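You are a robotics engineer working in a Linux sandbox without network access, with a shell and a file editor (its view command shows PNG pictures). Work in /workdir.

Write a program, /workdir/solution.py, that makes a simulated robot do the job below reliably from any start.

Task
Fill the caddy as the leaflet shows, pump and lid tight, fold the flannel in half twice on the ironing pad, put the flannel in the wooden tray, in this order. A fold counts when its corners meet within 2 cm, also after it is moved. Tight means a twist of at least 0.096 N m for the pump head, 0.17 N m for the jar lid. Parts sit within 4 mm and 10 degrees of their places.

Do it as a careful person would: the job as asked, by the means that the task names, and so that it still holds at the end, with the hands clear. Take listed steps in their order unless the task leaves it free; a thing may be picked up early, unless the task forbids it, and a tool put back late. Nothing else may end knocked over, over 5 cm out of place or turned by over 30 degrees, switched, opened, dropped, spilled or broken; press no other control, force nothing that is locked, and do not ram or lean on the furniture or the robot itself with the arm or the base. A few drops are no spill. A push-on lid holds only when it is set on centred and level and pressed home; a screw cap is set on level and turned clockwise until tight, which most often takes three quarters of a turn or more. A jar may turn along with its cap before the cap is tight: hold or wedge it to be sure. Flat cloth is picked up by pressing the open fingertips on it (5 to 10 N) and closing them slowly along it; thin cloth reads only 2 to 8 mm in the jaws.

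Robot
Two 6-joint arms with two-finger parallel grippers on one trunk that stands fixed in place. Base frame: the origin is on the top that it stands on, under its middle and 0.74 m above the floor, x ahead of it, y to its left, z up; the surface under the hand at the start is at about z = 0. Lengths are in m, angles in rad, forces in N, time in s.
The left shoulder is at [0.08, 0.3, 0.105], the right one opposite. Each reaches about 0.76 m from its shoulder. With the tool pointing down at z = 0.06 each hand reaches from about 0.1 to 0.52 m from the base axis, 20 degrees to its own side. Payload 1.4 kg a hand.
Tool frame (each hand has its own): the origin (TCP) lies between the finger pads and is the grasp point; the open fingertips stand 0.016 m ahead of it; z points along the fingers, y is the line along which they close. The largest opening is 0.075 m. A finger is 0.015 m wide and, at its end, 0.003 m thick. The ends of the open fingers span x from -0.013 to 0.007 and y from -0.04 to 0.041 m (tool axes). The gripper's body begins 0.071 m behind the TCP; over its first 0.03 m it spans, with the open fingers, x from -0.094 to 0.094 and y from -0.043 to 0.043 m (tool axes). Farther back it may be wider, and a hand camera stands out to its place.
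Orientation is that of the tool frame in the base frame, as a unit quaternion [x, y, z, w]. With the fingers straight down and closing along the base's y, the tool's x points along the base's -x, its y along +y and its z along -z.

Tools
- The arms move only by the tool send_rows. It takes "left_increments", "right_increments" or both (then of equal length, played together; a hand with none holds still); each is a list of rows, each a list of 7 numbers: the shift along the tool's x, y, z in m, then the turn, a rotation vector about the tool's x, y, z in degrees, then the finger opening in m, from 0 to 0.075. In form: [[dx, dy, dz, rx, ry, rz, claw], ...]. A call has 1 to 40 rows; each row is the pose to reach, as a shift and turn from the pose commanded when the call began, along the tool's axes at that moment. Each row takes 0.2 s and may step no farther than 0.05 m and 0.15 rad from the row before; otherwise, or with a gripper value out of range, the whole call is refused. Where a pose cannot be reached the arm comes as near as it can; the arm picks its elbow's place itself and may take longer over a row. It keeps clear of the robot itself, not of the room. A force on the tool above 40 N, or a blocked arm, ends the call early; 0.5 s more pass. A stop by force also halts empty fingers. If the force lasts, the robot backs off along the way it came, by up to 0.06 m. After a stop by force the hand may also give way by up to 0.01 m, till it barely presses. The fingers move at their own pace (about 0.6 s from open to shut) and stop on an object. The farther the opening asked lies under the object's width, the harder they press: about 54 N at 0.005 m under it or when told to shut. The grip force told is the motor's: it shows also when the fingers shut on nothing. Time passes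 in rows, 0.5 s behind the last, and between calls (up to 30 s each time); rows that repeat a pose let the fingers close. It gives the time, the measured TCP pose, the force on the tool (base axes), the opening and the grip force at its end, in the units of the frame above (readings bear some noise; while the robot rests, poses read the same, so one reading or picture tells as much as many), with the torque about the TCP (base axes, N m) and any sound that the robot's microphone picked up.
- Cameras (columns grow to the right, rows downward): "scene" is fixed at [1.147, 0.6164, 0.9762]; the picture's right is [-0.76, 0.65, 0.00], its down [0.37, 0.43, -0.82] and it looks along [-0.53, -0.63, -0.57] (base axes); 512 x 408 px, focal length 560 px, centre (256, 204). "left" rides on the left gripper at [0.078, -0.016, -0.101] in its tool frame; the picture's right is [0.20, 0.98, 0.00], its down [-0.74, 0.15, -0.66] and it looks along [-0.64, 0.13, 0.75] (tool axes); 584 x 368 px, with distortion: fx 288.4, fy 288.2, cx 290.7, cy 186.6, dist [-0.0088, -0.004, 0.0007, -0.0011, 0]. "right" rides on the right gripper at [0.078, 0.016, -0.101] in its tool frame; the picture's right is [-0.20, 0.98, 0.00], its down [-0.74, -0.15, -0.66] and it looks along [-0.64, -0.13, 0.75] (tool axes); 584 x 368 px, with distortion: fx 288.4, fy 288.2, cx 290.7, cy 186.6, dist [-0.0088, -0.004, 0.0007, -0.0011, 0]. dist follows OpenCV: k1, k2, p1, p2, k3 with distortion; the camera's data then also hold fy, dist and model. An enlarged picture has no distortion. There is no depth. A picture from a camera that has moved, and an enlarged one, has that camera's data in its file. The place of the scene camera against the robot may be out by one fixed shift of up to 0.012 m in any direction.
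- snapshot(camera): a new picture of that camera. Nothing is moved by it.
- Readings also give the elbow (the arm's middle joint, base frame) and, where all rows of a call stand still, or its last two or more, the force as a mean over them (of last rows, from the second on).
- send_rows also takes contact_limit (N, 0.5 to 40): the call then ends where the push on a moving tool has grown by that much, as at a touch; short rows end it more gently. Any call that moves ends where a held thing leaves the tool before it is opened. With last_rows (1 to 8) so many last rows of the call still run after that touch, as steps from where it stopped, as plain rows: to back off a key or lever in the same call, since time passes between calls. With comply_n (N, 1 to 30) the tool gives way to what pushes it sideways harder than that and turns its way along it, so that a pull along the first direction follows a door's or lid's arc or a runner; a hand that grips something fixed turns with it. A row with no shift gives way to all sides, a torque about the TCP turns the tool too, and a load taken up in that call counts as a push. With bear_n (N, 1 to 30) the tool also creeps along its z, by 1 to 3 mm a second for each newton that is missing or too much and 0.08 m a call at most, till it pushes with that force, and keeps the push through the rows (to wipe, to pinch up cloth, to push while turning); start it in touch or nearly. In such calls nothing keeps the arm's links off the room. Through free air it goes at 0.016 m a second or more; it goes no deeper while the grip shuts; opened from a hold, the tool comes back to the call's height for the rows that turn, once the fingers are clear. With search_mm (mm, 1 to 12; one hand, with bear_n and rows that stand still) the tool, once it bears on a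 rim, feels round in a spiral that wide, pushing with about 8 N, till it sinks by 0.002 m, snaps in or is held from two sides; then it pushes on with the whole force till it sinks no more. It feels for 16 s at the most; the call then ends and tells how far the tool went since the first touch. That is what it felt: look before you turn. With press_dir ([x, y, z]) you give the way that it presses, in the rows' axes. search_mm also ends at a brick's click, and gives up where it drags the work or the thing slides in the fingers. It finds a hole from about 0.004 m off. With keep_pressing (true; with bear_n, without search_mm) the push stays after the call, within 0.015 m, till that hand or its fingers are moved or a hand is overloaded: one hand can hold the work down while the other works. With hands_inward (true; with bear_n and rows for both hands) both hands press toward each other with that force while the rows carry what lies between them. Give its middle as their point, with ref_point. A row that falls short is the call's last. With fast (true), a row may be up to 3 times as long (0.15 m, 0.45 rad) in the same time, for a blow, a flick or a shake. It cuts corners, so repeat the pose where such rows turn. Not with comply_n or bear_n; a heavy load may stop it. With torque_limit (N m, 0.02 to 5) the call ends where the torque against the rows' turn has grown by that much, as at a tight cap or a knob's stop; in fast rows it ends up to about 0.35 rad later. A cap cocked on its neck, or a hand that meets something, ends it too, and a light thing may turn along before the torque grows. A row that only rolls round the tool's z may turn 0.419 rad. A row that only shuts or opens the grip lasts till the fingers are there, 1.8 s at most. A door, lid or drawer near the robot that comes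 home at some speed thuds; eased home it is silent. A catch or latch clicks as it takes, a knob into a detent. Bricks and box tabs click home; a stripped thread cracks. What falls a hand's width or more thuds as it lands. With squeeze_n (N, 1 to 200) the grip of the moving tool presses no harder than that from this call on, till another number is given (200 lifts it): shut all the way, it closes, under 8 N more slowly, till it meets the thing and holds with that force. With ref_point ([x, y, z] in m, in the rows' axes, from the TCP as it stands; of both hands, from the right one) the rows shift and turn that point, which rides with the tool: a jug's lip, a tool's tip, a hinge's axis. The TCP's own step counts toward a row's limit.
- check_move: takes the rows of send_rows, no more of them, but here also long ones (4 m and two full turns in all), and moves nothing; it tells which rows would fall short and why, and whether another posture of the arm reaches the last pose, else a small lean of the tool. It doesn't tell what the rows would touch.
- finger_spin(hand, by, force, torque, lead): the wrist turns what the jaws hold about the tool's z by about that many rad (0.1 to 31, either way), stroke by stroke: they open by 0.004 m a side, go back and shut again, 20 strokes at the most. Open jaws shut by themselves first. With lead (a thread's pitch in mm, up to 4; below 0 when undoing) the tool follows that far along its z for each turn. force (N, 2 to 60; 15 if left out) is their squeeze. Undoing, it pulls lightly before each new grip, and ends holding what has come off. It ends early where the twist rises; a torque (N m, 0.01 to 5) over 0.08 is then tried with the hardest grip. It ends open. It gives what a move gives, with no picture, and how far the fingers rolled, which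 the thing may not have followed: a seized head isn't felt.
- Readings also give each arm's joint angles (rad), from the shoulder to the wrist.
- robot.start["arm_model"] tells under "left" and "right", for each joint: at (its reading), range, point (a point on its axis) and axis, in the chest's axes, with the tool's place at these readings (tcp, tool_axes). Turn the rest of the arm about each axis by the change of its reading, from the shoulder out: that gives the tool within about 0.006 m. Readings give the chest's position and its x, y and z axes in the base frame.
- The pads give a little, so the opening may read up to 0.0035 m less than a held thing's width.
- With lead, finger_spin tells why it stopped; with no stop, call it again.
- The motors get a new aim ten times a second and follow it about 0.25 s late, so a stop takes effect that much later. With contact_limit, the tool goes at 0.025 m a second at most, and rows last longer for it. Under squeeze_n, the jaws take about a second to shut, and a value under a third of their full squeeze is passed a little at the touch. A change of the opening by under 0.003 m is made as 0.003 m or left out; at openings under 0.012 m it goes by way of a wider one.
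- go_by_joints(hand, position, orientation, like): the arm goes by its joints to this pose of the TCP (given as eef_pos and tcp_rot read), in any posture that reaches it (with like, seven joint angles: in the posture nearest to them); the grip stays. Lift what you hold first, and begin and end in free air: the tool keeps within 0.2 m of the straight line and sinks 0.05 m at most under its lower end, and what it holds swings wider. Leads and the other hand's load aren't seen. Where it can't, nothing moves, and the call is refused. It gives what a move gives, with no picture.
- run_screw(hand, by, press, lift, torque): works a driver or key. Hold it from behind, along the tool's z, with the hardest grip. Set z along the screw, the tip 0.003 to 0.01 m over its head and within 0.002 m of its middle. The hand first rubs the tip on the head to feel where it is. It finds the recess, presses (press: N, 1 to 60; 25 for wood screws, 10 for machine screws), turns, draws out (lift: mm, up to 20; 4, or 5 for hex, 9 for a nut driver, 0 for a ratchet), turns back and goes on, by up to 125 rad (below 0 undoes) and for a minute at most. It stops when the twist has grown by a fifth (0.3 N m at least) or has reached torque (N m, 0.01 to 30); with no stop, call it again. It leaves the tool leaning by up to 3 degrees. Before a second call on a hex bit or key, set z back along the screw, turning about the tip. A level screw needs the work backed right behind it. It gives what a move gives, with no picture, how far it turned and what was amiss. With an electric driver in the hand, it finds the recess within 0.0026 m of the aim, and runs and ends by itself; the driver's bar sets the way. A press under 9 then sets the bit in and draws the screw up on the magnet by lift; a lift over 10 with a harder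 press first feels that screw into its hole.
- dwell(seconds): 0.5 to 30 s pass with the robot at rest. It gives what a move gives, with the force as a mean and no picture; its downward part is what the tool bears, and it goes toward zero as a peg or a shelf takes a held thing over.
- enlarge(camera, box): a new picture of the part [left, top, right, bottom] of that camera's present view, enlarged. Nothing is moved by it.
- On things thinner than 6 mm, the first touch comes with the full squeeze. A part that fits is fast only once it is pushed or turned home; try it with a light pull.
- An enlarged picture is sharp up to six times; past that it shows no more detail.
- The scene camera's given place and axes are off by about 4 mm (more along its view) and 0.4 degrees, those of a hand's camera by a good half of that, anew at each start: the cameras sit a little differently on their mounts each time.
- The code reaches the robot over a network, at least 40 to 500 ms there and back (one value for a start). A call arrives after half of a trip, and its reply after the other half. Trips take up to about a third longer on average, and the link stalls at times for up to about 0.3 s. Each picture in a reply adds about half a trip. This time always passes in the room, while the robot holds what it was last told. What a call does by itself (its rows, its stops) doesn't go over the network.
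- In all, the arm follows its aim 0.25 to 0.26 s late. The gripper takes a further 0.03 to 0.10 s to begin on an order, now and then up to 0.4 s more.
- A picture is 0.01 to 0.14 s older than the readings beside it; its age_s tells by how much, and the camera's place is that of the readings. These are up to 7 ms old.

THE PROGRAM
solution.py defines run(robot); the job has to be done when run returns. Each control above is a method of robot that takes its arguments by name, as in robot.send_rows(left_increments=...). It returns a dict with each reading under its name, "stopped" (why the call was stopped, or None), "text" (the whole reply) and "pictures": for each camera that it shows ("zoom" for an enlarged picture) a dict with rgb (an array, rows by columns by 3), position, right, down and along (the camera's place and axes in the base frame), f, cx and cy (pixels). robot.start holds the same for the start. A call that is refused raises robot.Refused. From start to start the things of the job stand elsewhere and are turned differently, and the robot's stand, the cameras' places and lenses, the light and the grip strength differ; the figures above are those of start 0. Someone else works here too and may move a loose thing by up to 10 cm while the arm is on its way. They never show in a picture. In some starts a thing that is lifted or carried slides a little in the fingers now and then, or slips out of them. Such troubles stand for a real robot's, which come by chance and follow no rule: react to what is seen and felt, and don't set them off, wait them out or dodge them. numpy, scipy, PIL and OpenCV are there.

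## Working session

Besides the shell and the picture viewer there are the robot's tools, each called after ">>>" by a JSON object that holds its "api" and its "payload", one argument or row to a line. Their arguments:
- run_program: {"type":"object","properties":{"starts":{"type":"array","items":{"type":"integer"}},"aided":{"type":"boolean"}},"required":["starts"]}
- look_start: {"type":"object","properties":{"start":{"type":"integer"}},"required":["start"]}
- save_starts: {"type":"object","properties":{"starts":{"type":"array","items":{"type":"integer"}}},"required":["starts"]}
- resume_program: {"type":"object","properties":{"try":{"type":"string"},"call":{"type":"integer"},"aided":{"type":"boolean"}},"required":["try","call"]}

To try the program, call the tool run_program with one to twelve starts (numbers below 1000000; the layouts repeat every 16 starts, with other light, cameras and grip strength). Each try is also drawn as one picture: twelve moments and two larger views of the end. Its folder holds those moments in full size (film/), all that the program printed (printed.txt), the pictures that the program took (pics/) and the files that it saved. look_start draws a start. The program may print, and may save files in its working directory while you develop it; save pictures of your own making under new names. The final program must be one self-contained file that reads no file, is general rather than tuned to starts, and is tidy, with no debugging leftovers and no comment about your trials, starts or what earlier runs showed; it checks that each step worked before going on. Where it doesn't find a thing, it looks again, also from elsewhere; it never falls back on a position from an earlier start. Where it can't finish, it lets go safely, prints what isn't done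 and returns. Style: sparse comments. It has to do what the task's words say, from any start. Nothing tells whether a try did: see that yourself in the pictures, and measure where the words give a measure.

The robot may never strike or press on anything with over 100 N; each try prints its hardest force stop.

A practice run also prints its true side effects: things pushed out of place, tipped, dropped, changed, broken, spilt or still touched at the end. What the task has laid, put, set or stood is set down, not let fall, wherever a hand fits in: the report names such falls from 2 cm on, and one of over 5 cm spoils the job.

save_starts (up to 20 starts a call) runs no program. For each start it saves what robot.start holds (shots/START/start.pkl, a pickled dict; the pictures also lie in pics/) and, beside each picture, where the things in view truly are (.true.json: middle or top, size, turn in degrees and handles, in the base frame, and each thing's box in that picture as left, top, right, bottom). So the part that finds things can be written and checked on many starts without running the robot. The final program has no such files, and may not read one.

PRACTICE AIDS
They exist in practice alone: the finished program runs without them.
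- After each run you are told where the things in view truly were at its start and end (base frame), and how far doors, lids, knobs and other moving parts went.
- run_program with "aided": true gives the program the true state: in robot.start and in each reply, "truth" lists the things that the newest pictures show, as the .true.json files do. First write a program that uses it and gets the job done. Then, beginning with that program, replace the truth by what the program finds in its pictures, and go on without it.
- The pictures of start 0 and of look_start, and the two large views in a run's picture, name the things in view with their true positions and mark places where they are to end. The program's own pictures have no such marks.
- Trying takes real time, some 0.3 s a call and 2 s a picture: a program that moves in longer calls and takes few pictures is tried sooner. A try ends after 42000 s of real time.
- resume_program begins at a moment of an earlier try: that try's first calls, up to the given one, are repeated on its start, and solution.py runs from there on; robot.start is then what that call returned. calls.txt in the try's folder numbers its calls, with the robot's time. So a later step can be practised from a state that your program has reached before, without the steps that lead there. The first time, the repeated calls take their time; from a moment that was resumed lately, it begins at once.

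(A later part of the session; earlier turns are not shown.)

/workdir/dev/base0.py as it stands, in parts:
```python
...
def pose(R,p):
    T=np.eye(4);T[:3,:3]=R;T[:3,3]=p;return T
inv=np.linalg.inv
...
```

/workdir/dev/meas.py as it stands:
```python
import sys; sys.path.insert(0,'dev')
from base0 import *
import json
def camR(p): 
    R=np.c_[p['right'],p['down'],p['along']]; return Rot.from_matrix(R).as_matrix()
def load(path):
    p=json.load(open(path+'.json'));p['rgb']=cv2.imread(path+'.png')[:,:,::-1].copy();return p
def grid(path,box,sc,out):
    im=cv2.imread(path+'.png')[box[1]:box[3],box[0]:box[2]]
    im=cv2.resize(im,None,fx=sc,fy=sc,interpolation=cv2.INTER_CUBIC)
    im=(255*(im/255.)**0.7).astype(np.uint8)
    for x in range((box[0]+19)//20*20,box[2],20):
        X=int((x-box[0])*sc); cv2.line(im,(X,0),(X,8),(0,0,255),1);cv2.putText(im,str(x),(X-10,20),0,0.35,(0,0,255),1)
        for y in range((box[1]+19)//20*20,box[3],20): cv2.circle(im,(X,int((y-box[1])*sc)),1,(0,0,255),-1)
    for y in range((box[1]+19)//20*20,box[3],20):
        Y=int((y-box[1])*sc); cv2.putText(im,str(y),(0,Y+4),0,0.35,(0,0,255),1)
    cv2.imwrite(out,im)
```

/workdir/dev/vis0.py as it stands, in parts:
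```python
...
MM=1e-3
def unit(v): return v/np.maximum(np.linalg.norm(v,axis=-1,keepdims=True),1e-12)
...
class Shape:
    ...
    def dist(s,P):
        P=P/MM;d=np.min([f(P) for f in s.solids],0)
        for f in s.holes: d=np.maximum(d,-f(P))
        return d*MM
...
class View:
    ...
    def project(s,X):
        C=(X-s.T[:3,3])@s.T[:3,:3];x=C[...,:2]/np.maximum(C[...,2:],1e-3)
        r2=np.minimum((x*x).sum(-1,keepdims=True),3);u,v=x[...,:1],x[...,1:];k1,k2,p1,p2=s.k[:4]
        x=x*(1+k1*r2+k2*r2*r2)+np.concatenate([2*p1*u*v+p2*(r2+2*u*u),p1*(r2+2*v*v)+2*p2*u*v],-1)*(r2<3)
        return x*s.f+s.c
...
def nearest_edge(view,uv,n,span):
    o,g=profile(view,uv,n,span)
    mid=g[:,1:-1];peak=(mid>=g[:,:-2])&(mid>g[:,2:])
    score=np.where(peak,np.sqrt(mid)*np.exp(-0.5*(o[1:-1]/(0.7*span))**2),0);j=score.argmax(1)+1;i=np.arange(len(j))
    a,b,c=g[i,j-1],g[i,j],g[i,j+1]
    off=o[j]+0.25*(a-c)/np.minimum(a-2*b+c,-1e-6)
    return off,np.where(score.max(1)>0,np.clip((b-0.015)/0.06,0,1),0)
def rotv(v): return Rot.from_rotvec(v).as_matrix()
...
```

View /workdir/dev/v1.png

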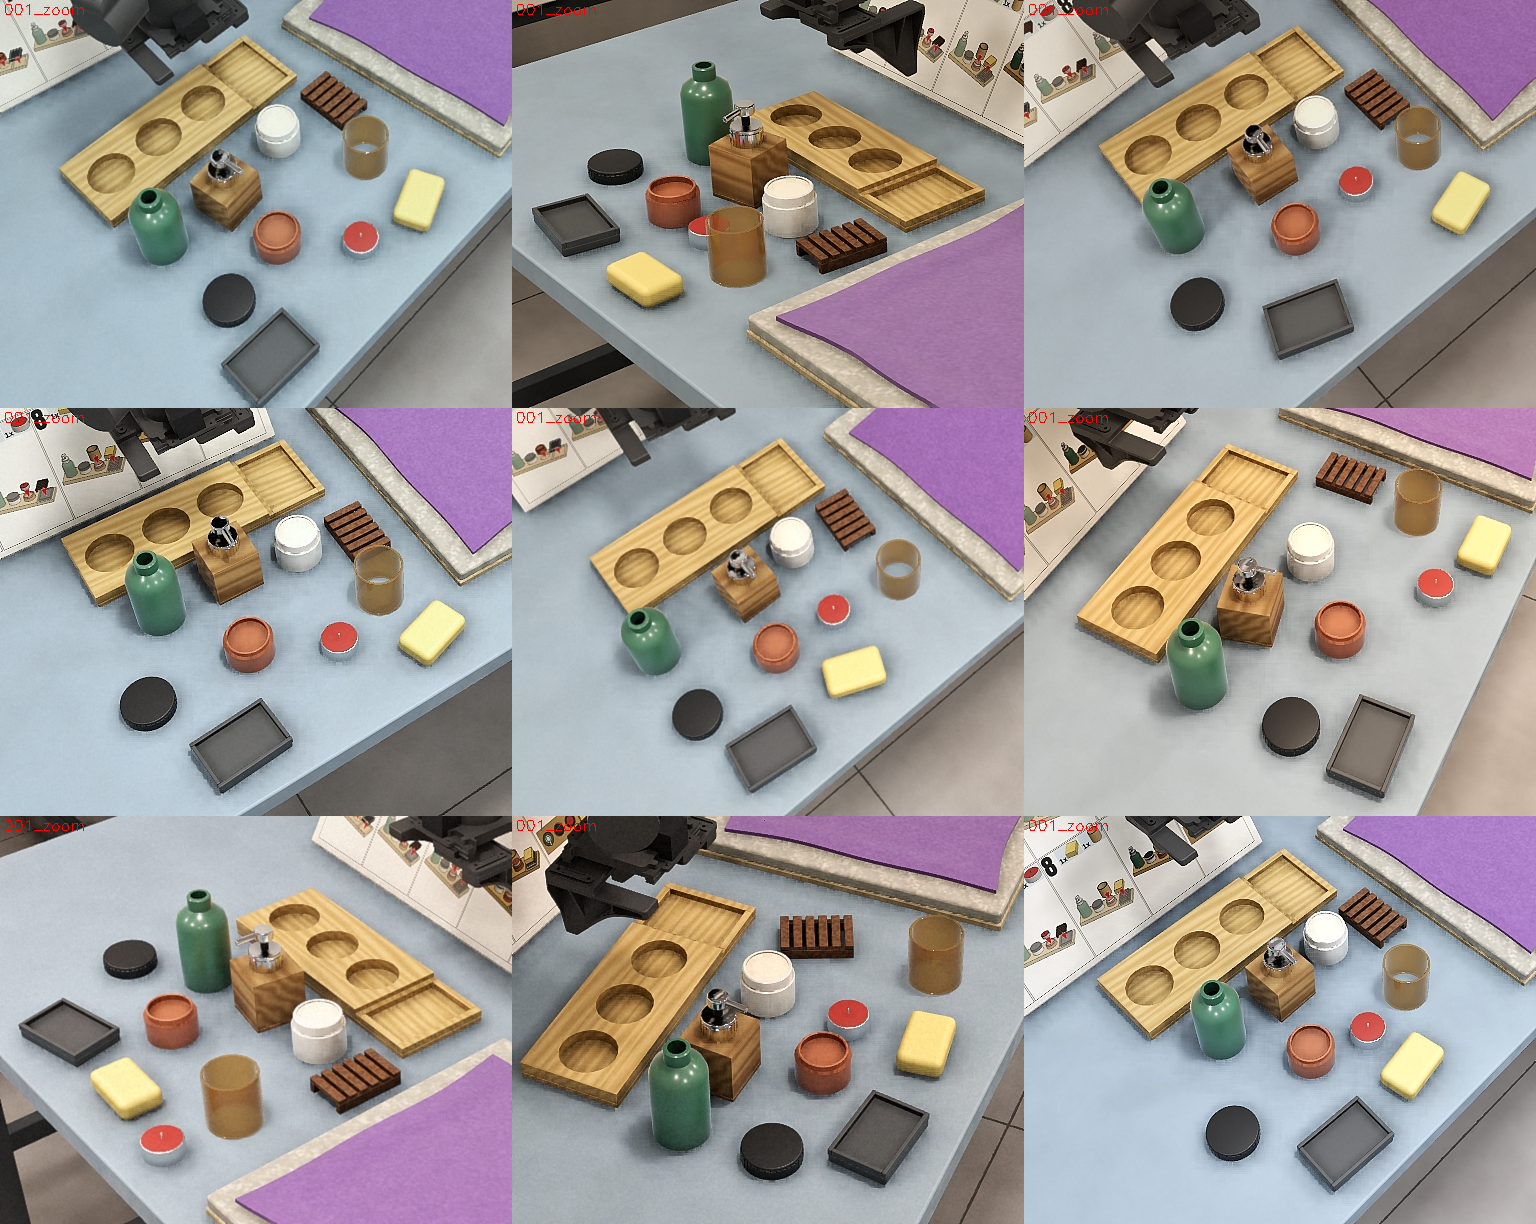

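View /workdir/dev/v.png

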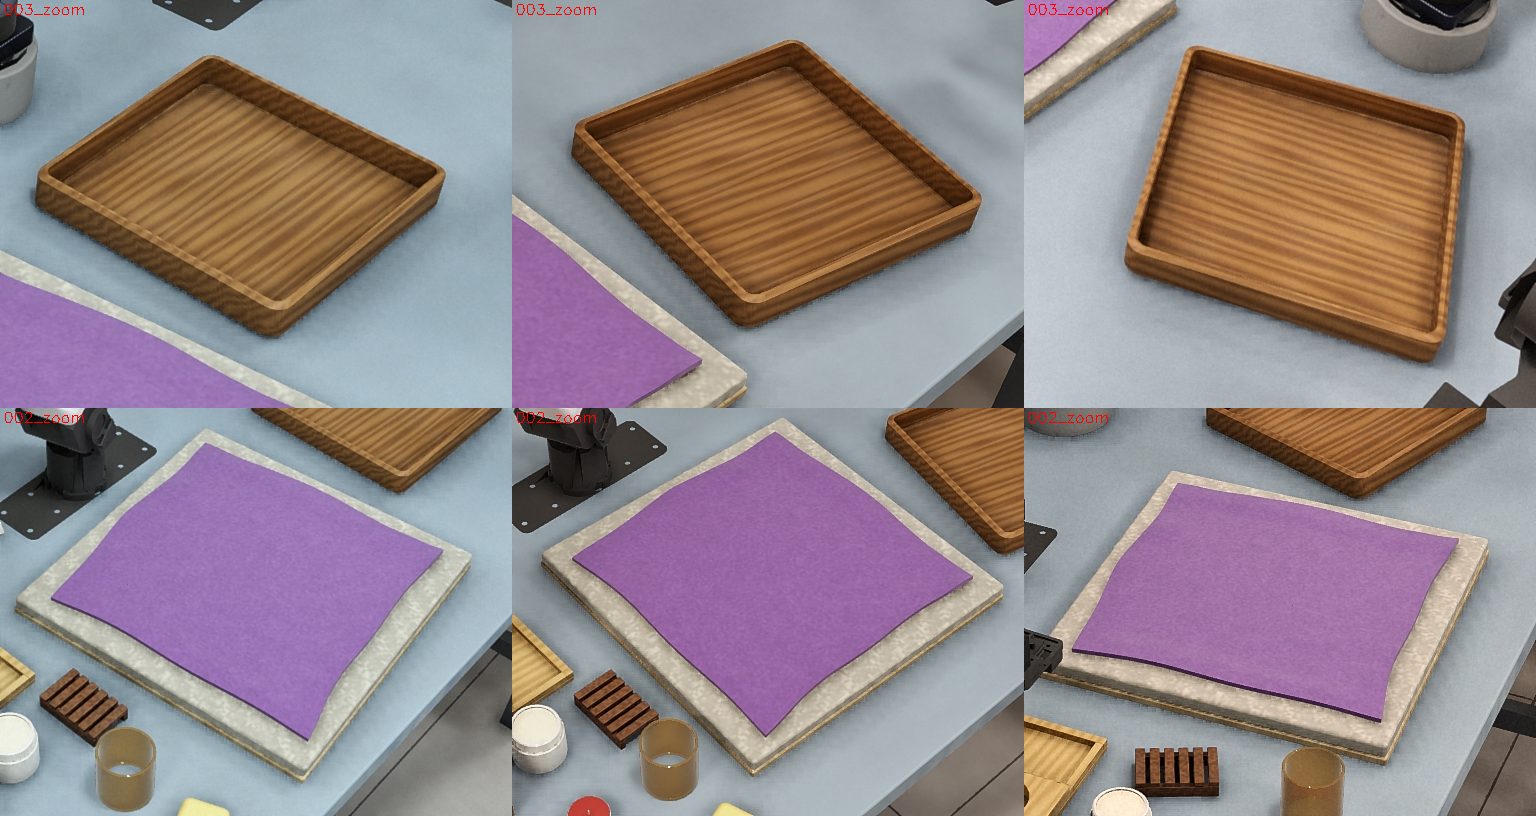

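```bash
cd /workdir; python3 -c "
import sys; sys.path.insert(0,'dev')
from meas import *
ims=[]
for f,b in (('runs/007_start22/pics/000_right',(170,120,470,300)),('runs/007_start22/pics/006_right',(170,120,470,300)),('runs/007_start22/pics/000_left',(120,120,420,300)),('runs/007_start22/pics/009_right',(170,120,470,300))):
    grid(f,b,2.6,'dev/t.png');im=cv2.imread('dev/t.png');ims.append((255*(im/255.)**0.75).astype(np.uint8))
cv2.imwrite('dev/v.png',np.vstack([np.hstack(ims[:2]),np.hstack(ims[2:])]))
"; python3 dev/m6.py 2>&1 | grep -A1 lash\ rms
```

```text
0 +lash rms [0.42 0.45 0.57 0.06 0.07 0.11]
    off [-0.65 -0.2   1.11  1.89 -1.88  0.27] mt [ 2.5 -0.1  1.6] bt [10.4 -4.1  1.5] [ 0.03 -1.1   0.3 ] flex [ 0.    0.07 -0.07  0.72  0.06 -0.03] lash [-0.1  -0.03  0.   -0.   -0.01 -0.06]
--
2 +lash rms [0.53 0.48 0.4  0.07 0.07 0.1 ]
    off [ 0.83 -0.72  1.44  2.63  3.82 -0.43] mt [0.4 1.2 0.3] bt [13.6  2.5  4.1] [ 0.49 -1.04  0.6 ] flex [ 0.    0.08  0.02  0.36  0.12 -0.03] lash [-0.06 -0.02  0.02  0.   -0.01 -0.07]
--
3 +lash rms [0.53 0.46 0.66 0.08 0.09 0.07]
    off [ 0.36 -0.29  2.21 -1.35  0.85 -1.91] mt [0.6 1.6 3.1] bt [3.  0.5 7.7] [ 0.27 -1.3   0.16] flex [-0.    0.08 -0.08  0.66  0.   -0.  ] lash [-0.1  -0.01  0.02 -0.05  0.03 -0.08]
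--
8 +lash rms [0.4  0.33 0.44 0.1  0.12 0.1 ]
    off [ 0.34 -0.56  1.91 -3.34  0.56  4.7 ] mt [0.4 1.7 1.7] bt [-5.5 -1.3  6.9] [ 0.4  -1.19 -0.18] flex [-0.    0.06 -0.07  0.42 -0.03  0.01] lash [-0.14 -0.02  0.01  0.   -0.01 -0.05]
--
9 +lash rms [0.58 0.58 0.39 0.13 0.11 0.09]
    off [-0.67  0.72 -0.71 -1.54 -3.23  3.01] mt [-0.3 -2.3  2.2] bt [-1.8 -5.2  4.1] [ 0.14 -1.29 -0.17] flex [0.   0.04 0.17 0.37 0.11 0.02] lash [-0.15 -0.03 -0.02  0.02 -0.03 -0.1 ]
```

View /workdir/dev/v.png

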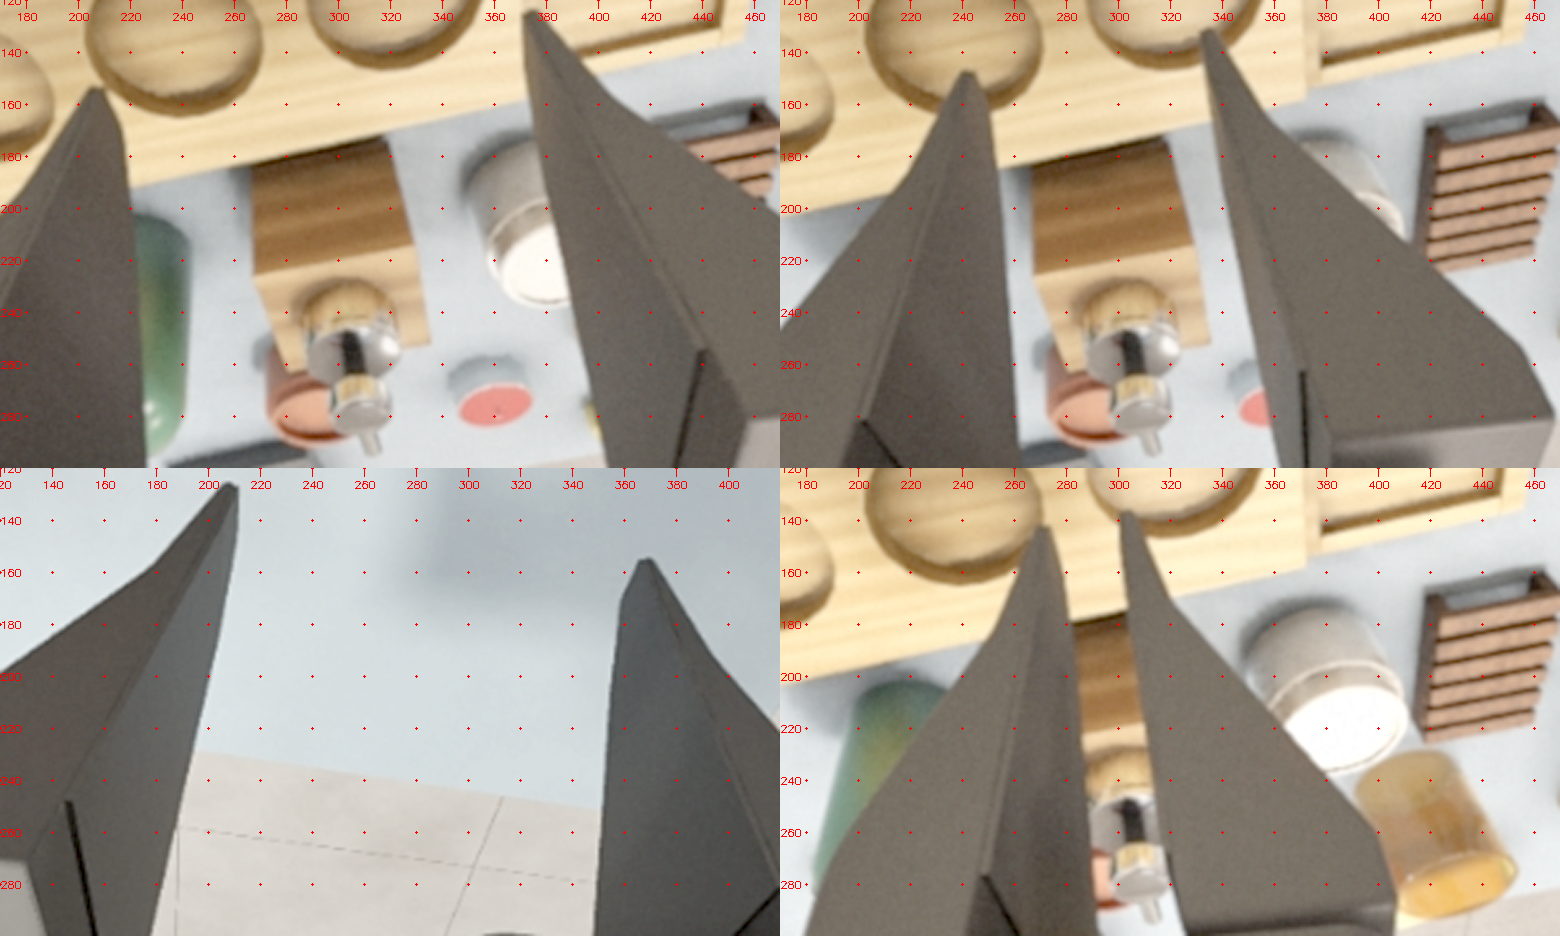

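```bash
cd /workdir; cat > dev/m8.py <<'E'
import sys,glob; sys.path.insert(0,'dev')
from meas import *
from vis0 import *
V0=np.array([[5,0,16],[5,3,16],[5,8.5,-9],[5,24,-50],[-7,0,16],[-33,0,-15],[-58,0,-41]],float)
ED=[(0,1,4),(1,2,12),(2,3,14),(0,4,5),(4,5,14),(5,6,8)]
obs=[];nc=0
for f in sorted(glob.glob('runs/007_*/data.pkl')):
    D=pickle.load(open(f,'rb'))
    for h in ('left','right'):
        for pic,r in [(D['start']['pictures'][h],D['start'])]+[(D[h,w]['pic'],D[h,w]['r']) for w in (0.04,0.012)]:
            v=View(pic);T=pose(Rot.from_quat(r[h+'_tcp_rot']).as_matrix(),r[h+'_eef_pos']);M=inv(T)@v.T
            obs.append((v,M,r[h+'_gripper_width']*1000,nc,h))
        nc+=1
def pts(V,w,cy):
    P=[];Tn=[]
    for s in (1,-1):
        for k,(a,b,n) in enumerate(ED):
            if k>=3 and s*cy>w/2-3: continue
            t=np.linspace(.15,.85,n)[:,None]
            P.append((V[a]+(V[b]-V[a])*t+[0,w/2,0])*[1,s,1]);Tn.append(np.tile(unit(V[b]-V[a])*[1,s,1],(n,1)))
    return np.vstack(P)*MM,np.vstack(Tn)
V=V0.copy();C=np.zeros((nc,6));N=21+6*nc
for it,span in enumerate([9,8,6,5,4,3,3,2,2,2]):
    H=np.zeros((N,N));b=np.zeros(N);res=[]
    sg=np.r_[np.full(21,3.0),np.tile([.0022,.0022,.003,.004,.004,.004],nc)];sg[[1,13,16,19]]=1.0
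    H+=np.diag(1/sg**2);b-=np.r_[(V-V0).ravel(),C.ravel()]/sg**2
    for v,M,w,c,h in obs:
        def uv(V,d):
            v.T=M@pose(rotv(d[3:]),d[:3]);P,Tn=pts(V,w,M[1,3]*1000);return v.project(P),v.project(P+Tn*1e-4)
        u,u2=uv(V,C[c]);t=unit(u2-u);n=np.c_[-t[:,1],t[:,0]];off,wt=nearest_edge(v,u,n,span)
        wt=wt/(1+(off/(span/4))**2)**1.5*(u[:,1]<340);res+=list(off[wt>0.2]);wt=wt/0.5**2/4
        J=np.array([((uv(V+e.reshape(7,3)*.01,C[c])[0]-u)*n).sum(1)/.01 for e in np.eye(21)]+[((uv(V,C[c]+e*1e-5)[0]-u)*n).sum(1)/1e-5 for e in np.eye(6)]).T
        I=np.r_[0:21,21+6*c:27+6*c];H[np.ix_(I,I)]+=J.T@(J*wt[:,None]);b[I]+=J.T@(wt*off)
    d=np.linalg.solve(H,b);V+=d[:21].reshape(7,3);C+=d[21:].reshape(-1,6);print(span,len(res),np.std(res).round(3))
print(V.round(2));print((C*[1e3,1e3,1e3,57,57,57]).round(1));print(np.sqrt(np.diag(inv(H)))[21:27]*[1e3,1e3,1e3,57,57,57])
for h in (0,1): print(obs[3*h][1].round(5))
E
python3 dev/m8.py
```

```text
9 2945 1.731
8 4219 1.08
6 4710 0.685
5 5104 0.448
4 5371 0.342
3 5407 0.244
3 5410 0.234
2 5325 0.202
2 5315 0.197
2 5335 0.196
[[  4.44   0.33  16.21]
 [  5.15   2.71  16.02]
 [  5.34   7.49 -11.48]
 [  5.52  23.61 -50.16]
 [ -6.22   0.06  15.23]
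 [-24.75   0.44  -5.5 ]
 [-56.55   2.88 -40.51]]
[[ 0.1 -0.  -3.   0.1  0.  -0.2]
 [-2.7  0.3 -0.1  0.  -0.1 -0.2]
 [ 1.   3.5 -1.5 -0.  -0.1 -0.1]
 [-1.5 -2.4 -1.   0.  -0.1  0.1]
 [-0.4 -0.5 -1.3 -0.  -0.2 -0. ]
 [-1.4  0.3  0.  -0.  -0.1  0. ]
 [ 0.6  2.1 -1.4 -0.  -0.1 -0.2]
 [ 1.9  1.3  5.  -0.1 -0.1 -0.1]
 [-2.7  1.7  2.9 -0.1 -0.2  0.1]
 [ 0.6 -0.5  5.4  0.   0.   0.3]
 [-0.4  1.7  4.2  0.1 -0.1 -0.1]
 [ 1.1 -1.2 -0.8  0.3  0.1 -0. ]
 [-1.9  0.1 -4.2 -0.  -0.1  0.1]
 [-2.6  0.6  1.9 -0.2 -0.1  0.1]
 [ 1.3  1.4 -5.4  0.  -0.1 -0.1]
 [ 1.2 -1.   3.1 -0.   0.1  0.1]
 [ 0.3  1.1  1.2 -0.1 -0.  -0.1]
 [-1.7 -1.3 -2.5  0.  -0.1 -0. ]]
[0.2843 0.5344 0.6335 0.1244 0.1076 0.069 ]
[[ 0.2027 -0.7385 -0.643   0.078 ]
 [ 0.9792  0.1526  0.1334 -0.0162]
 [-0.0004 -0.6567  0.7541 -0.1006]
 [ 0.      0.      0.      1.    ]]
[[-0.2048 -0.7388 -0.6421  0.0783]
 [ 0.9788 -0.1553 -0.1336  0.017 ]
 [-0.001  -0.6559  0.7549 -0.1005]
 [ 0.      0.      0.      1.    ]]
```

```bash
mkdir -p /workdir/src; cd /workdir/src; cat > p1_geo.py <<'E'
"""Fill the guest caddy, fold the flannel twice and lay it in the wooden tray.

Edge models of the things are fitted to the scene and hand pictures in one filter, which also
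learns how far the arms' readings are off. Every move is planned against that map.
"""
import cv2
import numpy as np
from numpy.linalg import inv, norm
from scipy.sparse.csgraph import dijkstra
from scipy.spatial import ConvexHull
from scipy.spatial.transform import Rotation

MM = 1e-3
DEG = np.pi / 180
X, Y, Z = np.eye(3)
RANDOM = np.random.default_rng(0)


class Trouble(Exception):
    """A step did not work out."""


# ---------------------------------------------------------------- poses

def unit(v):
    return v / np.maximum(norm(v, axis=-1, keepdims=True), 1e-12)


def wrap(angle, period=2 * np.pi):
    return (angle + period / 2) % period - period / 2


def small(twist):
    """Pose from a shift and a rotation vector."""
    twist = np.asarray(twist, float)
    rows = twist.reshape(-1, 6)
    T = np.tile(np.eye(4), (len(rows), 1, 1))
    T[:, :3, :3] = Rotation.from_rotvec(rows[:, 3:]).as_matrix()
    T[:, :3, 3] = rows[:, :3]
    return T.reshape(*twist.shape[:-1], 4, 4)


def shift(p):
    p = np.asarray(p, float)
    T = np.tile(np.eye(4), (*p.shape[:-1], 1, 1))
    T[..., :3, 3] = p
    return T


def turn(axis, angle):
    return small(np.multiply.outer(angle, np.r_[0, 0, 0, axis]))


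def frame(rotation, p):
    T = shift(p)
    T[:3, :3] = rotation.as_matrix()
    return T


def between(A, B):
    """The twist, in A's axes, that takes A to B."""
    D = inv(A) @ B
    turned = Rotation.from_matrix(D[..., :3, :3].reshape(-1, 3, 3)).as_rotvec()
    return np.concatenate([D[..., :3, 3], turned.reshape(*D.shape[:-2], 3)], -1)


def carry(T, points):
    return points @ np.swapaxes(T[..., :3, :3], -1, -2) + T[..., None, :3, 3]


def adjoint(T):
    R = T[:3, :3]
    return np.block([[R, np.cross(T[:3, 3], R.T).T], [np.zeros((3, 3)), R]])


def place_of(T):
    return T[..., :3, 3]


def yaw_of(T):
    return np.arctan2(T[..., 1, 0] - T[..., 0, 1], T[..., 0, 0] + T[..., 1, 1])


def tilt_of(T):
    return np.arccos(np.clip(T[..., 2, 2], -1, 1))


def upright(T):
    return shift(place_of(T)) @ turn(Z, yaw_of(T))


def raised(T, height):
    return shift(np.multiply.outer(height, Z)) @ T


def aimed(yaw, pitch):
    """Fingers down, then swung out by pitch toward the bearing yaw."""
    return turn(Z, yaw) @ turn(Y, np.pi - np.asarray(pitch))


def spread(shift_sd, turn_sd):
    return np.diag(np.r_[np.broadcast_to(shift_sd, 3) * MM, np.broadcast_to(turn_sd, 3) * DEG] ** 2)


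E
cat > p2_shapes.py <<'E'
# ---------------------------------------------------------------- shapes (mm)
# An edge point is a place, a tangent and the radius by which the edge is rounded.

def line(a, b, radius=0, step=2.5):
    a, b = np.array(a, float), np.array(b, float)
    n = int(np.clip(norm(b - a) / step, 3, 50))
    t = (np.arange(n)[:, None] + 0.5) / n
    return np.c_[a + (b - a) * t, np.tile(unit(b - a), (n, 1)), np.full(n, radius)]


def loop(corners, radius=0):
    return np.vstack([line(corners[i - 1], corners[i], radius) for i in range(len(corners))])


def rect(x, y0, y1, z, radius=0):
    return loop([(-x, y0, z), (x, y0, z), (x, y1, z), (-x, y1, z)], radius)


def square(half, z, cut):
    sides = [line((half, cut - half, z), (half, half - cut, z), step=6)]
    for _ in range(3):
        sides.append(sides[-1][:, [1, 0, 2, 4, 3, 5, 6]] * [-1, 1, 1, -1, 1, 1, 1])
    return np.vstack(sides)


def ring(r, z, y=0, radius=0):
    a = np.linspace(0, 2 * np.pi, max(16, int(r * 2.5)), endpoint=False)
    c, s, one = np.cos(a), np.sin(a), np.ones_like(a)
    return np.c_[r * c, y + r * s, z * one, -s, c, 0 * one, radius * one]


def wall(r, z0, z1):
    return line((0, 0, z0), (0, 0, z1), r)


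def posts(x, y, z0, z1, radius=0):
    return np.vstack([line((a, b, z0), (a, b, z1), radius) for a in (-x, x) for b in (-y, y)])


def cylinder(r, z0, z1, y=0, radius=0):
    def distance(P):
        a = np.hypot(P[..., 0], P[..., 1] - y) - r + radius
        b = abs(P[..., 2] - (z0 + z1) / 2) - (z1 - z0) / 2 + radius
        return np.hypot(np.maximum(a, 0), np.maximum(b, 0)) + np.minimum(np.maximum(a, b), 0) - radius
    return distance


def box(x, y0, y1, z0, z1, radius=0, ahead=0):
    middle = np.array([ahead, (y0 + y1) / 2, (z0 + z1) / 2])
    half = np.array([x, (y1 - y0) / 2, (z1 - z0) / 2]) - radius

    def distance(P):
        q = abs(P - middle) - half
        return norm(np.maximum(q, 0), axis=-1) + np.minimum(q.max(-1), 0) - radius
    return distance


def convex(corners):
    faces = ConvexHull(corners).equations
    return lambda P: (P @ faces[:, :3].T + faces[:, 3]).max(-1)


class Shape:
    """A thing's solid, its edges, its colour and the turn after which it looks the same."""

    def __init__(self, edges, solids=(), holes=(), colour=(0, 0, 0), patches=None, period=0):
        self.solids, self.holes, self.period = solids, holes, period * DEG
        edges = np.vstack(edges)
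        edges = np.vstack([edges, edges[edges[:, 6] > 0] * [1, 1, 1, 1, 1, 1, -1]])
        self.points, self.tangents, self.radii = edges[:, :3] * MM, edges[:, 3:6], edges[:, 6] * MM
        self.middle = (self.points.min(0) + self.points.max(0)) / 2
        self.size = (norm(self.points - self.middle, axis=1) + abs(self.radii)).max() + 2 * MM
        self.colour = np.log(np.array(colour) + 40.0)
        patches = self.middle + 0.6 * (self.points - self.middle) if patches is None else patches[:, :3] * MM
        self.patches = patches[np.linspace(0, len(patches) - 1, 24).astype(int)]

    def distance(self, P):
        d = np.min([solid(P / MM) for solid in self.solids], 0)
        for hole in self.holes:
            d = np.maximum(d, -hole(P / MM))
        return d * MM

    def outline(self, eye, index=slice(None)):
        """The edge points as seen from eye: rounded edges show where the sight line grazes them."""
        P, T, r = self.points[index], self.tangents[index], self.radii[index, None]
        sight = eye[..., None, :] - P
        sight = sight - T * (sight * T).sum(-1, keepdims=True)
        k = np.minimum(abs(r) / np.maximum(norm(sight, axis=-1, keepdims=True), 1e-6), 1)
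        sight = unit(sight)
        return P + r * np.sqrt(1 - k * k) * np.cross(T, sight) + abs(r) * k * sight

    def hides(self, P, eye):
        hidden = np.zeros(len(P), bool)
        if not self.solids:
            return hidden
        sight = unit(eye - P)
        along = ((self.middle - P) * sight).sum(1)
        chord = self.size ** 2 - ((self.middle - P) ** 2).sum(1) + along ** 2
        live = np.flatnonzero((chord > 0) & (along > -self.size))
        t = np.maximum(along[live] - np.sqrt(chord[live]), 0.5 * MM)
        end = along[live] + np.sqrt(chord[live])
        while len(live):
            d = self.distance(P[live] + sight[live] * t[:, None]) + 0.3 * MM
            hidden[live[d < 0]] = True
            t = t + np.maximum(d, 0.8 * MM)
            on = (d >= 0) & (t < end)
            live, t, end = live[on], t[on], end[on]
        return hidden


WELLS = (-102, -36, 30)
SLATS = np.linspace(-34.5, 26.5, 6)
BOARD = [(92, -210, 2), (92, 210, 2), (-70, 210, 265), (-70, -210, 265)]
SHAPES = {
    'caddy': Shape(
        [rect(48, -138, 66, 18), rect(48, -138, 138, 0.3), line((-48, 66, 13), (-48, 138, 13)),
         line((48, 66, 13), (48, 138, 13)), line((-48, 138, 13), (48, 138, 13)), rect(40.5, 73, 130.5, 13),
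         rect(40.5, 73, 130.5, 6)] + [ring(26.1, z, y) for y in WELLS for z in (18, 6)],
        [box(48, -138, 66, 0, 18), box(48, 0, 138, 0, 13)],
        [cylinder(26.1, 6, 30, y) for y in WELLS] + [box(40.5, 73, 130.5, 6, 30)],
        (178, 142, 78), rect(37, -130, 125, 14), 360),
    'bottle': Shape(
        [wall(25, 3, 69), ring(23, 2, radius=2), ring(9, 69, radius=16), wall(11.5, 86, 97),
         ring(11.5, 86), ring(11.5, 98), ring(8, 98)],
        [cylinder(25, 0, 50, radius=2), cylinder(25, 20, 85, radius=16), cylinder(11.5, 60, 98)],
        [cylinder(8, 10, 110)], (45, 100, 68)),
    'jar': Shape(
        [wall(25, 3, 31), ring(23, 2, radius=2), ring(25, 32), wall(23.3, 33, 41), ring(23.3, 42), ring(20.5, 42)],
        [cylinder(25, 0, 32, radius=1), cylinder(23.3, 10, 42)], [cylinder(20.5, 40, 50)], (205, 200, 195)),
    'lid': Shape(
        [wall(26, 1, 13), ring(26, 0), ring(24.5, 12.5, radius=1.5), ring(25.2, 14)],
        [cylinder(26, 0, 14, radius=1)], [cylinder(23.6, -5, 11)], (45, 45, 47)),
    'holder': Shape(
        [wall(25, 3, 26), ring(23, 2, radius=2), ring(25, 27), ring(22.3, 33), ring(20, 33), ring(20, 26)],
        [cylinder(25, 0, 27, radius=1), cylinder(22.3, 10, 33)], [cylinder(20, 26, 50)], (150, 80, 58)),
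    'tealight': Shape(
        [wall(19, 1, 13), ring(19, 0), ring(18.3, 13)], [cylinder(19, 0, 13)], [], (195, 58, 62), ring(11, 13)),
    'shade': Shape(
        [wall(25.5, 1, 54), ring(25.5, 0), ring(25.5, 55), ring(23.3, 55)],
        [cylinder(25.5, 0, 55)], [cylinder(23.3, -5, 60)], (130, 102, 62)),
    'dish': Shape(
        [rect(27.5, -39.5, 39.5, 16), rect(27.5, -39.5, 39.5, 0), posts(27.5, 39.5, 1, 15),
         rect(23.5, -35.5, 35.5, 16), rect(23.5, -35.5, 35.5, 10.5)],
        [box(27.5, -39.5, 39.5, 0, 16)], [box(23.5, -35.5, 35.5, 10.5, 30)], (75, 76, 78), period=180),
    'rest': Shape(
        [rect(22.5, y, y + 8, 16) for y in SLATS] + [posts(22.5, 34.5, 1, 15)]
        + [line((x, -34.5, 0), (x, 34.5, 0)) for x in (-22.5, 22.5)],
        [box(22.5, -34.5, 34.5, 0, 11)] + [box(22.5, y, y + 8, 5, 16) for y in SLATS], [], (72, 46, 36), period=180),
    'soap': Shape(
        [rect(15, -26.5, 26.5, 6, 6), rect(15, -26.5, 26.5, 15, 6), posts(15, 26.5, 6, 15, 6)],
        [box(21, -32.5, 32.5, 0, 21, 6)], [], (222, 205, 118), period=180),
    'block': Shape(
        [rect(26, -26, 26, 54), rect(26, -26, 26, 0), posts(26, 26, 1, 53)],
        [box(26, -26, 26, 0, 54)], [cylinder(4.5, 5, 60)], (125, 88, 52), rect(17, -17, 17, 25), 90),
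    'pump': Shape(
        [wall(15.3, 1, 15), ring(15.3, 0), ring(14.6, 17), wall(3.8, 18, 30), wall(9, 30, 39), ring(9, 40),
         ring(9, 30), line((10, 0, 35.5), (28, 0, 35.5), 3.2, 1), wall(2.5, -47, -1)],
        [cylinder(15.3, 0, 17), cylinder(3.8, 0, 35), cylinder(2.5, -47, 0), cylinder(9, 30, 40),
         box(14.3, -3.2, 3.2, 32.3, 38.7, 2.9, 14.3)], [cylinder(12, -1, 12)], (140, 135, 130), wall(1, 3, 38), 360),
    'pad': Shape(
        [square(163, 0.3, 8), square(163, 7, 8), square(161, 22, 8)],
        [box(163, -163, 163, 0, 7), box(161, -161, 161, 0, 22)], [], (180, 176, 168), square(153, 22, 0), 90),
    'tray': Shape(
        [square(102, 0.3, 14), square(106, 30, 14), square(101, 30, 14)],
        [box(106, -106, 106, 0, 30)], [box(100, -100, 100, 5, 50)], (135, 92, 48), square(80, 8, 0), 90),
    'leaflet': Shape(
        [loop(BOARD)], [convex(BOARD + [(-96, -210, 0), (-96, 210, 0)])], [], (205, 200, 195),
        loop([(88, -203, 8), (88, 203, 8), (-66, 203, 259), (-66, -203, 259)]), 360),
}

# The hand, in its tool frame; a finger is given from its inner face outward.
FINGER_EDGES = Shape([line((4.4, 0.3, 16.2), (5.15, 2.7, 16), step=0.6),
                      line((5.15, 2.7, 16), (5.35, 7.5, -11.5)), line((5.35, 7.5, -11.5), (5.5, 23.6, -50.2))])
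FINGER = [
    [(5, 0, 16), (5, 3, 16), (-7, 0, 16), (-7, 3, 16), (6, 0, -11), (6, 7.5, -11), (-30, 0, -11), (-30, 7, -11)],
    [(6, 0, -11), (6, 7.5, -11), (-30, 0, -11), (-30, 7, -11), (6, 0, -50), (6, 24, -50), (-66, 0, -48),
     (-66, 22, -48)],
    [(x, y, z) for x in (7, -94) for y in (0, 25) for z in (-52, -80)]]
PALM = [(x, y, z) for x in (7, -94) for y in (-43, 43) for z in (-65, -101)]


def drum(a, b, r):
    a, b = np.array(a, float), np.array(b, float)
    u = unit(np.cross(b - a, X if abs(unit(b - a)[0]) < 0.9 else Y))
    angles = np.arange(8)[:, None] * np.pi / 4
    rim = 1.04 * r * (np.cos(angles) * u + np.sin(angles) * np.cross(unit(b - a), u))
    return np.vstack([a + rim, b + rim])


def hand_pieces(side):
    lens = [(x, 16 * side + y, z) for x, z in ((68, -111), (86, -92), (104, -111), (86, -131)) for y in (-15, 15)]
    return [PALM, lens, drum((-44, 0, -90), (-44, 0, -200), 32), drum((-20, 8 * side, -120), (80, 16 * side, -120), 13)]


# The links, each with the joint whose frame it rides on.
LINKS = [(0, drum((0, 0, -105), (0, 0, 40), 50)), (1, drum((0, 0, 0), (0, 0, 290), 42)),
         (2, drum((0, 0, 0), (60, 0, 30), 42)), (2, drum((55, 0, 20), (0, 0, 275), 38)),
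         (3, drum((0, 0, 0), (-70, 0, 74), 35)), (3, drum((-100, 0, 74), (0, 0, 74), 33))]


def skin(corners, step):
    """Points spread over the surface of a convex piece."""
    corners = np.array(corners, float)
    points = []
    for face in corners[ConvexHull(corners).simplices]:
        n = int(np.ceil(2 * norm(face - np.roll(face, 1, 0), axis=1).max() / step))
        points += [np.array([i, j, n - i - j]) @ face / n for i in range(n + 1) for j in range(n + 1 - i)]
    points = np.array(points)
    first = np.unique(np.round(points / step), axis=0, return_index=True)[1]
    return np.vstack([corners, points[first]]) * MM


E
cat > p3_view.py <<'E'
# ---------------------------------------------------------------- pictures

def lens_pose(picture):
    axes = np.c_[picture['right'], picture['down'], picture['along']]
    return frame(Rotation.from_matrix(axes), picture['position'])


class View:
    """One picture; its pose T is set by the map."""

    def __init__(self, picture, camera):
        self.camera, self.rgb, self.T = camera, picture['rgb'], lens_pose(picture)
        self.f = np.array([picture['f'], picture.get('fy', picture['f'])])
        self.centre = np.array([picture['cx'], picture['cy']]) - 0.5
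        self.dist = np.array(picture.get('dist', np.zeros(5)), float)
        self.image = cv2.GaussianBlur(np.log(self.rgb.astype(np.float32) + 40), (0, 0), 0.7)
        self.size = np.array(self.rgb.shape[1::-1])
        self.mask = np.zeros(self.rgb.shape[:2], bool)
        self.ridges = {}

    def pixels(self, P):
        """Pixels of points in the camera's own frame."""
        x = P[..., :2] / np.maximum(P[..., 2:], 1e-3)
        if self.dist.any():
            k1, k2, p1, p2 = self.dist[:4]
            u, v = x[..., :1], x[..., 1:]
            r = np.minimum(u * u + v * v, 3)
            skew = np.concatenate([2 * p1 * u * v + p2 * (r + 2 * u * u), p1 * (r + 2 * v * v) + 2 * p2 * u * v], -1)
            x = x * (1 + k1 * r + k2 * r * r) + skew * (r < 3)
        return x * self.f + self.centre

    def project(self, P):
        return self.pixels(carry(inv(self.T), P))

    def shows(self, uv, masked=True):
        inside = ((uv > 3) & (uv < self.size - 4)).all(-1)
        return inside & ~self.look_up(self.mask, uv) if masked else inside

    def look_up(self, layer, uv):
        u, v = np.moveaxis(np.clip(np.round(uv), 0, self.size - 1).astype(int), -1, 0)
        return layer[v, u]

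    def cover(self, pieces, margin):
        """The pixels that convex pieces, grown by a margin, take up."""
        covered = np.zeros(self.mask.shape, np.uint8)
        for corners in pieces:
            P = carry(inv(self.T), corners)
            if P[:, 2].min() > 0.02:
                hull = cv2.convexHull(np.round(self.pixels(P)).astype(np.int32))
                cv2.fillConvexPoly(covered, hull, 1)
                cv2.polylines(covered, [hull], True, 1, int(3 + 2 * margin * self.f[0] / P[:, 2].max()))
        return covered > 0

    def find_edges(self, uv, normal, span):
        """Offset along each normal to the likeliest edge within span pixels, and its strength."""
        offsets = np.arange(-2 * span - 2, 2 * span + 3) / 2
        across = uv[:, None] + normal[:, None] * offsets[:, None]
        along = normal[:, None, ::-1] * [1.2, -1.2]
        profile = sum(cv2.remap(self.image, (across + k * along).astype(np.float32), None, cv2.INTER_LINEAR,
                                borderMode=cv2.BORDER_REPLICATE) for k in (-1, 0, 1)) / 3
        slope = norm(profile[:, 2:] - profile[:, :-2], axis=-1)
        left, middle, right, offsets = slope[:, :-2], slope[:, 1:-1], slope[:, 2:], offsets[2:-2]
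        merit = (middle >= left) * (middle > right) * np.sqrt(middle) * np.exp(-(offsets / span) ** 2)
        best = np.arange(len(uv)), merit.argmax(1)
        a, b, c = left[best], middle[best], right[best]
        offset = offsets[best[1]] + np.clip(0.25 * (a - c) / np.minimum(a - 2 * b + c, -1e-6), -0.5, 0.5)
        return offset, (merit[best] > 0) * np.clip((b - 0.015) / 0.06, 0, 1)

    def ridge(self, blur):
        """Per pixel and direction: how much there is an edge near it that runs that way."""
        if blur not in self.ridges:
            gx, gy = (cv2.Sobel(self.image, -1, *order) / 8 for order in ((1, 0), (0, 1)))
            slopes = np.stack([norm(gy * np.cos(a) - gx * np.sin(a), axis=2) for a in np.arange(8) * np.pi / 8], -1)
            sharp = np.clip(slopes - np.roll(slopes, 4, -1), 0, None).astype(np.float32)
            sharp = cv2.dilate(sharp / (sharp + 0.03), np.ones((2 * blur - 1,) * 2, np.uint8))
            self.ridges[blur] = cv2.GaussianBlur(sharp, (0, 0), 0.8 * blur)
        return self.ridges[blur]

    def likeness(self, colour, uv):
        gap = self.look_up(self.image, uv) - colour
        light = gap.mean(-1, keepdims=True)
        return np.exp(-0.5 * ((light[..., 0] / 0.35) ** 2 + (norm(gap - light, axis=-1) / 0.13) ** 2))

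    def evidence(self, shape, T, blur=None, index=None):
        """From -1 to 1: whether the shape shows at each of the poses T (in the camera's frame)."""
        uv = self.pixels(carry(T, shape.patches))
        colour = (self.shows(uv) * (2 * self.likeness(shape.colour, uv) - 0.8)).mean(-1)
        if blur is None:
            return colour
        P = shape.outline(place_of(inv(T)), index)
        uv = self.pixels(carry(T, P))
        run = self.pixels(carry(T, P + shape.tangents[index] * MM)) - uv
        way = np.round(np.arctan2(run[..., 1], run[..., 0]) * 8 / np.pi).astype(int) % 8
        edge = np.take_along_axis(self.look_up(self.ridge(blur), uv), way[..., None], -1)[..., 0]
        return 0.3 * colour + (self.shows(uv) * (2 * edge - 0.5)).mean(-1)


def anneal(rate, guesses, step, rounds=(4, 4, 3, 2, 2, 1, 1, 1)):
    """Random search: rate(guesses, blur) scores by colour alone without a blur, by ever sharper edges with it."""
    guesses = guesses[np.argsort(-rate(guesses, None))[:600]]
    for i, blur in enumerate(rounds):
        best = guesses[np.argsort(-rate(guesses, blur))[:max(10, 80 >> i)]]
        guesses = np.vstack([best, step(best[np.arange(500) % len(best)], 0.65 ** i)])
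    merit = rate(guesses, rounds[-1])
    return guesses[merit.argmax()], merit.max()


E
```

```text
(no output)
```

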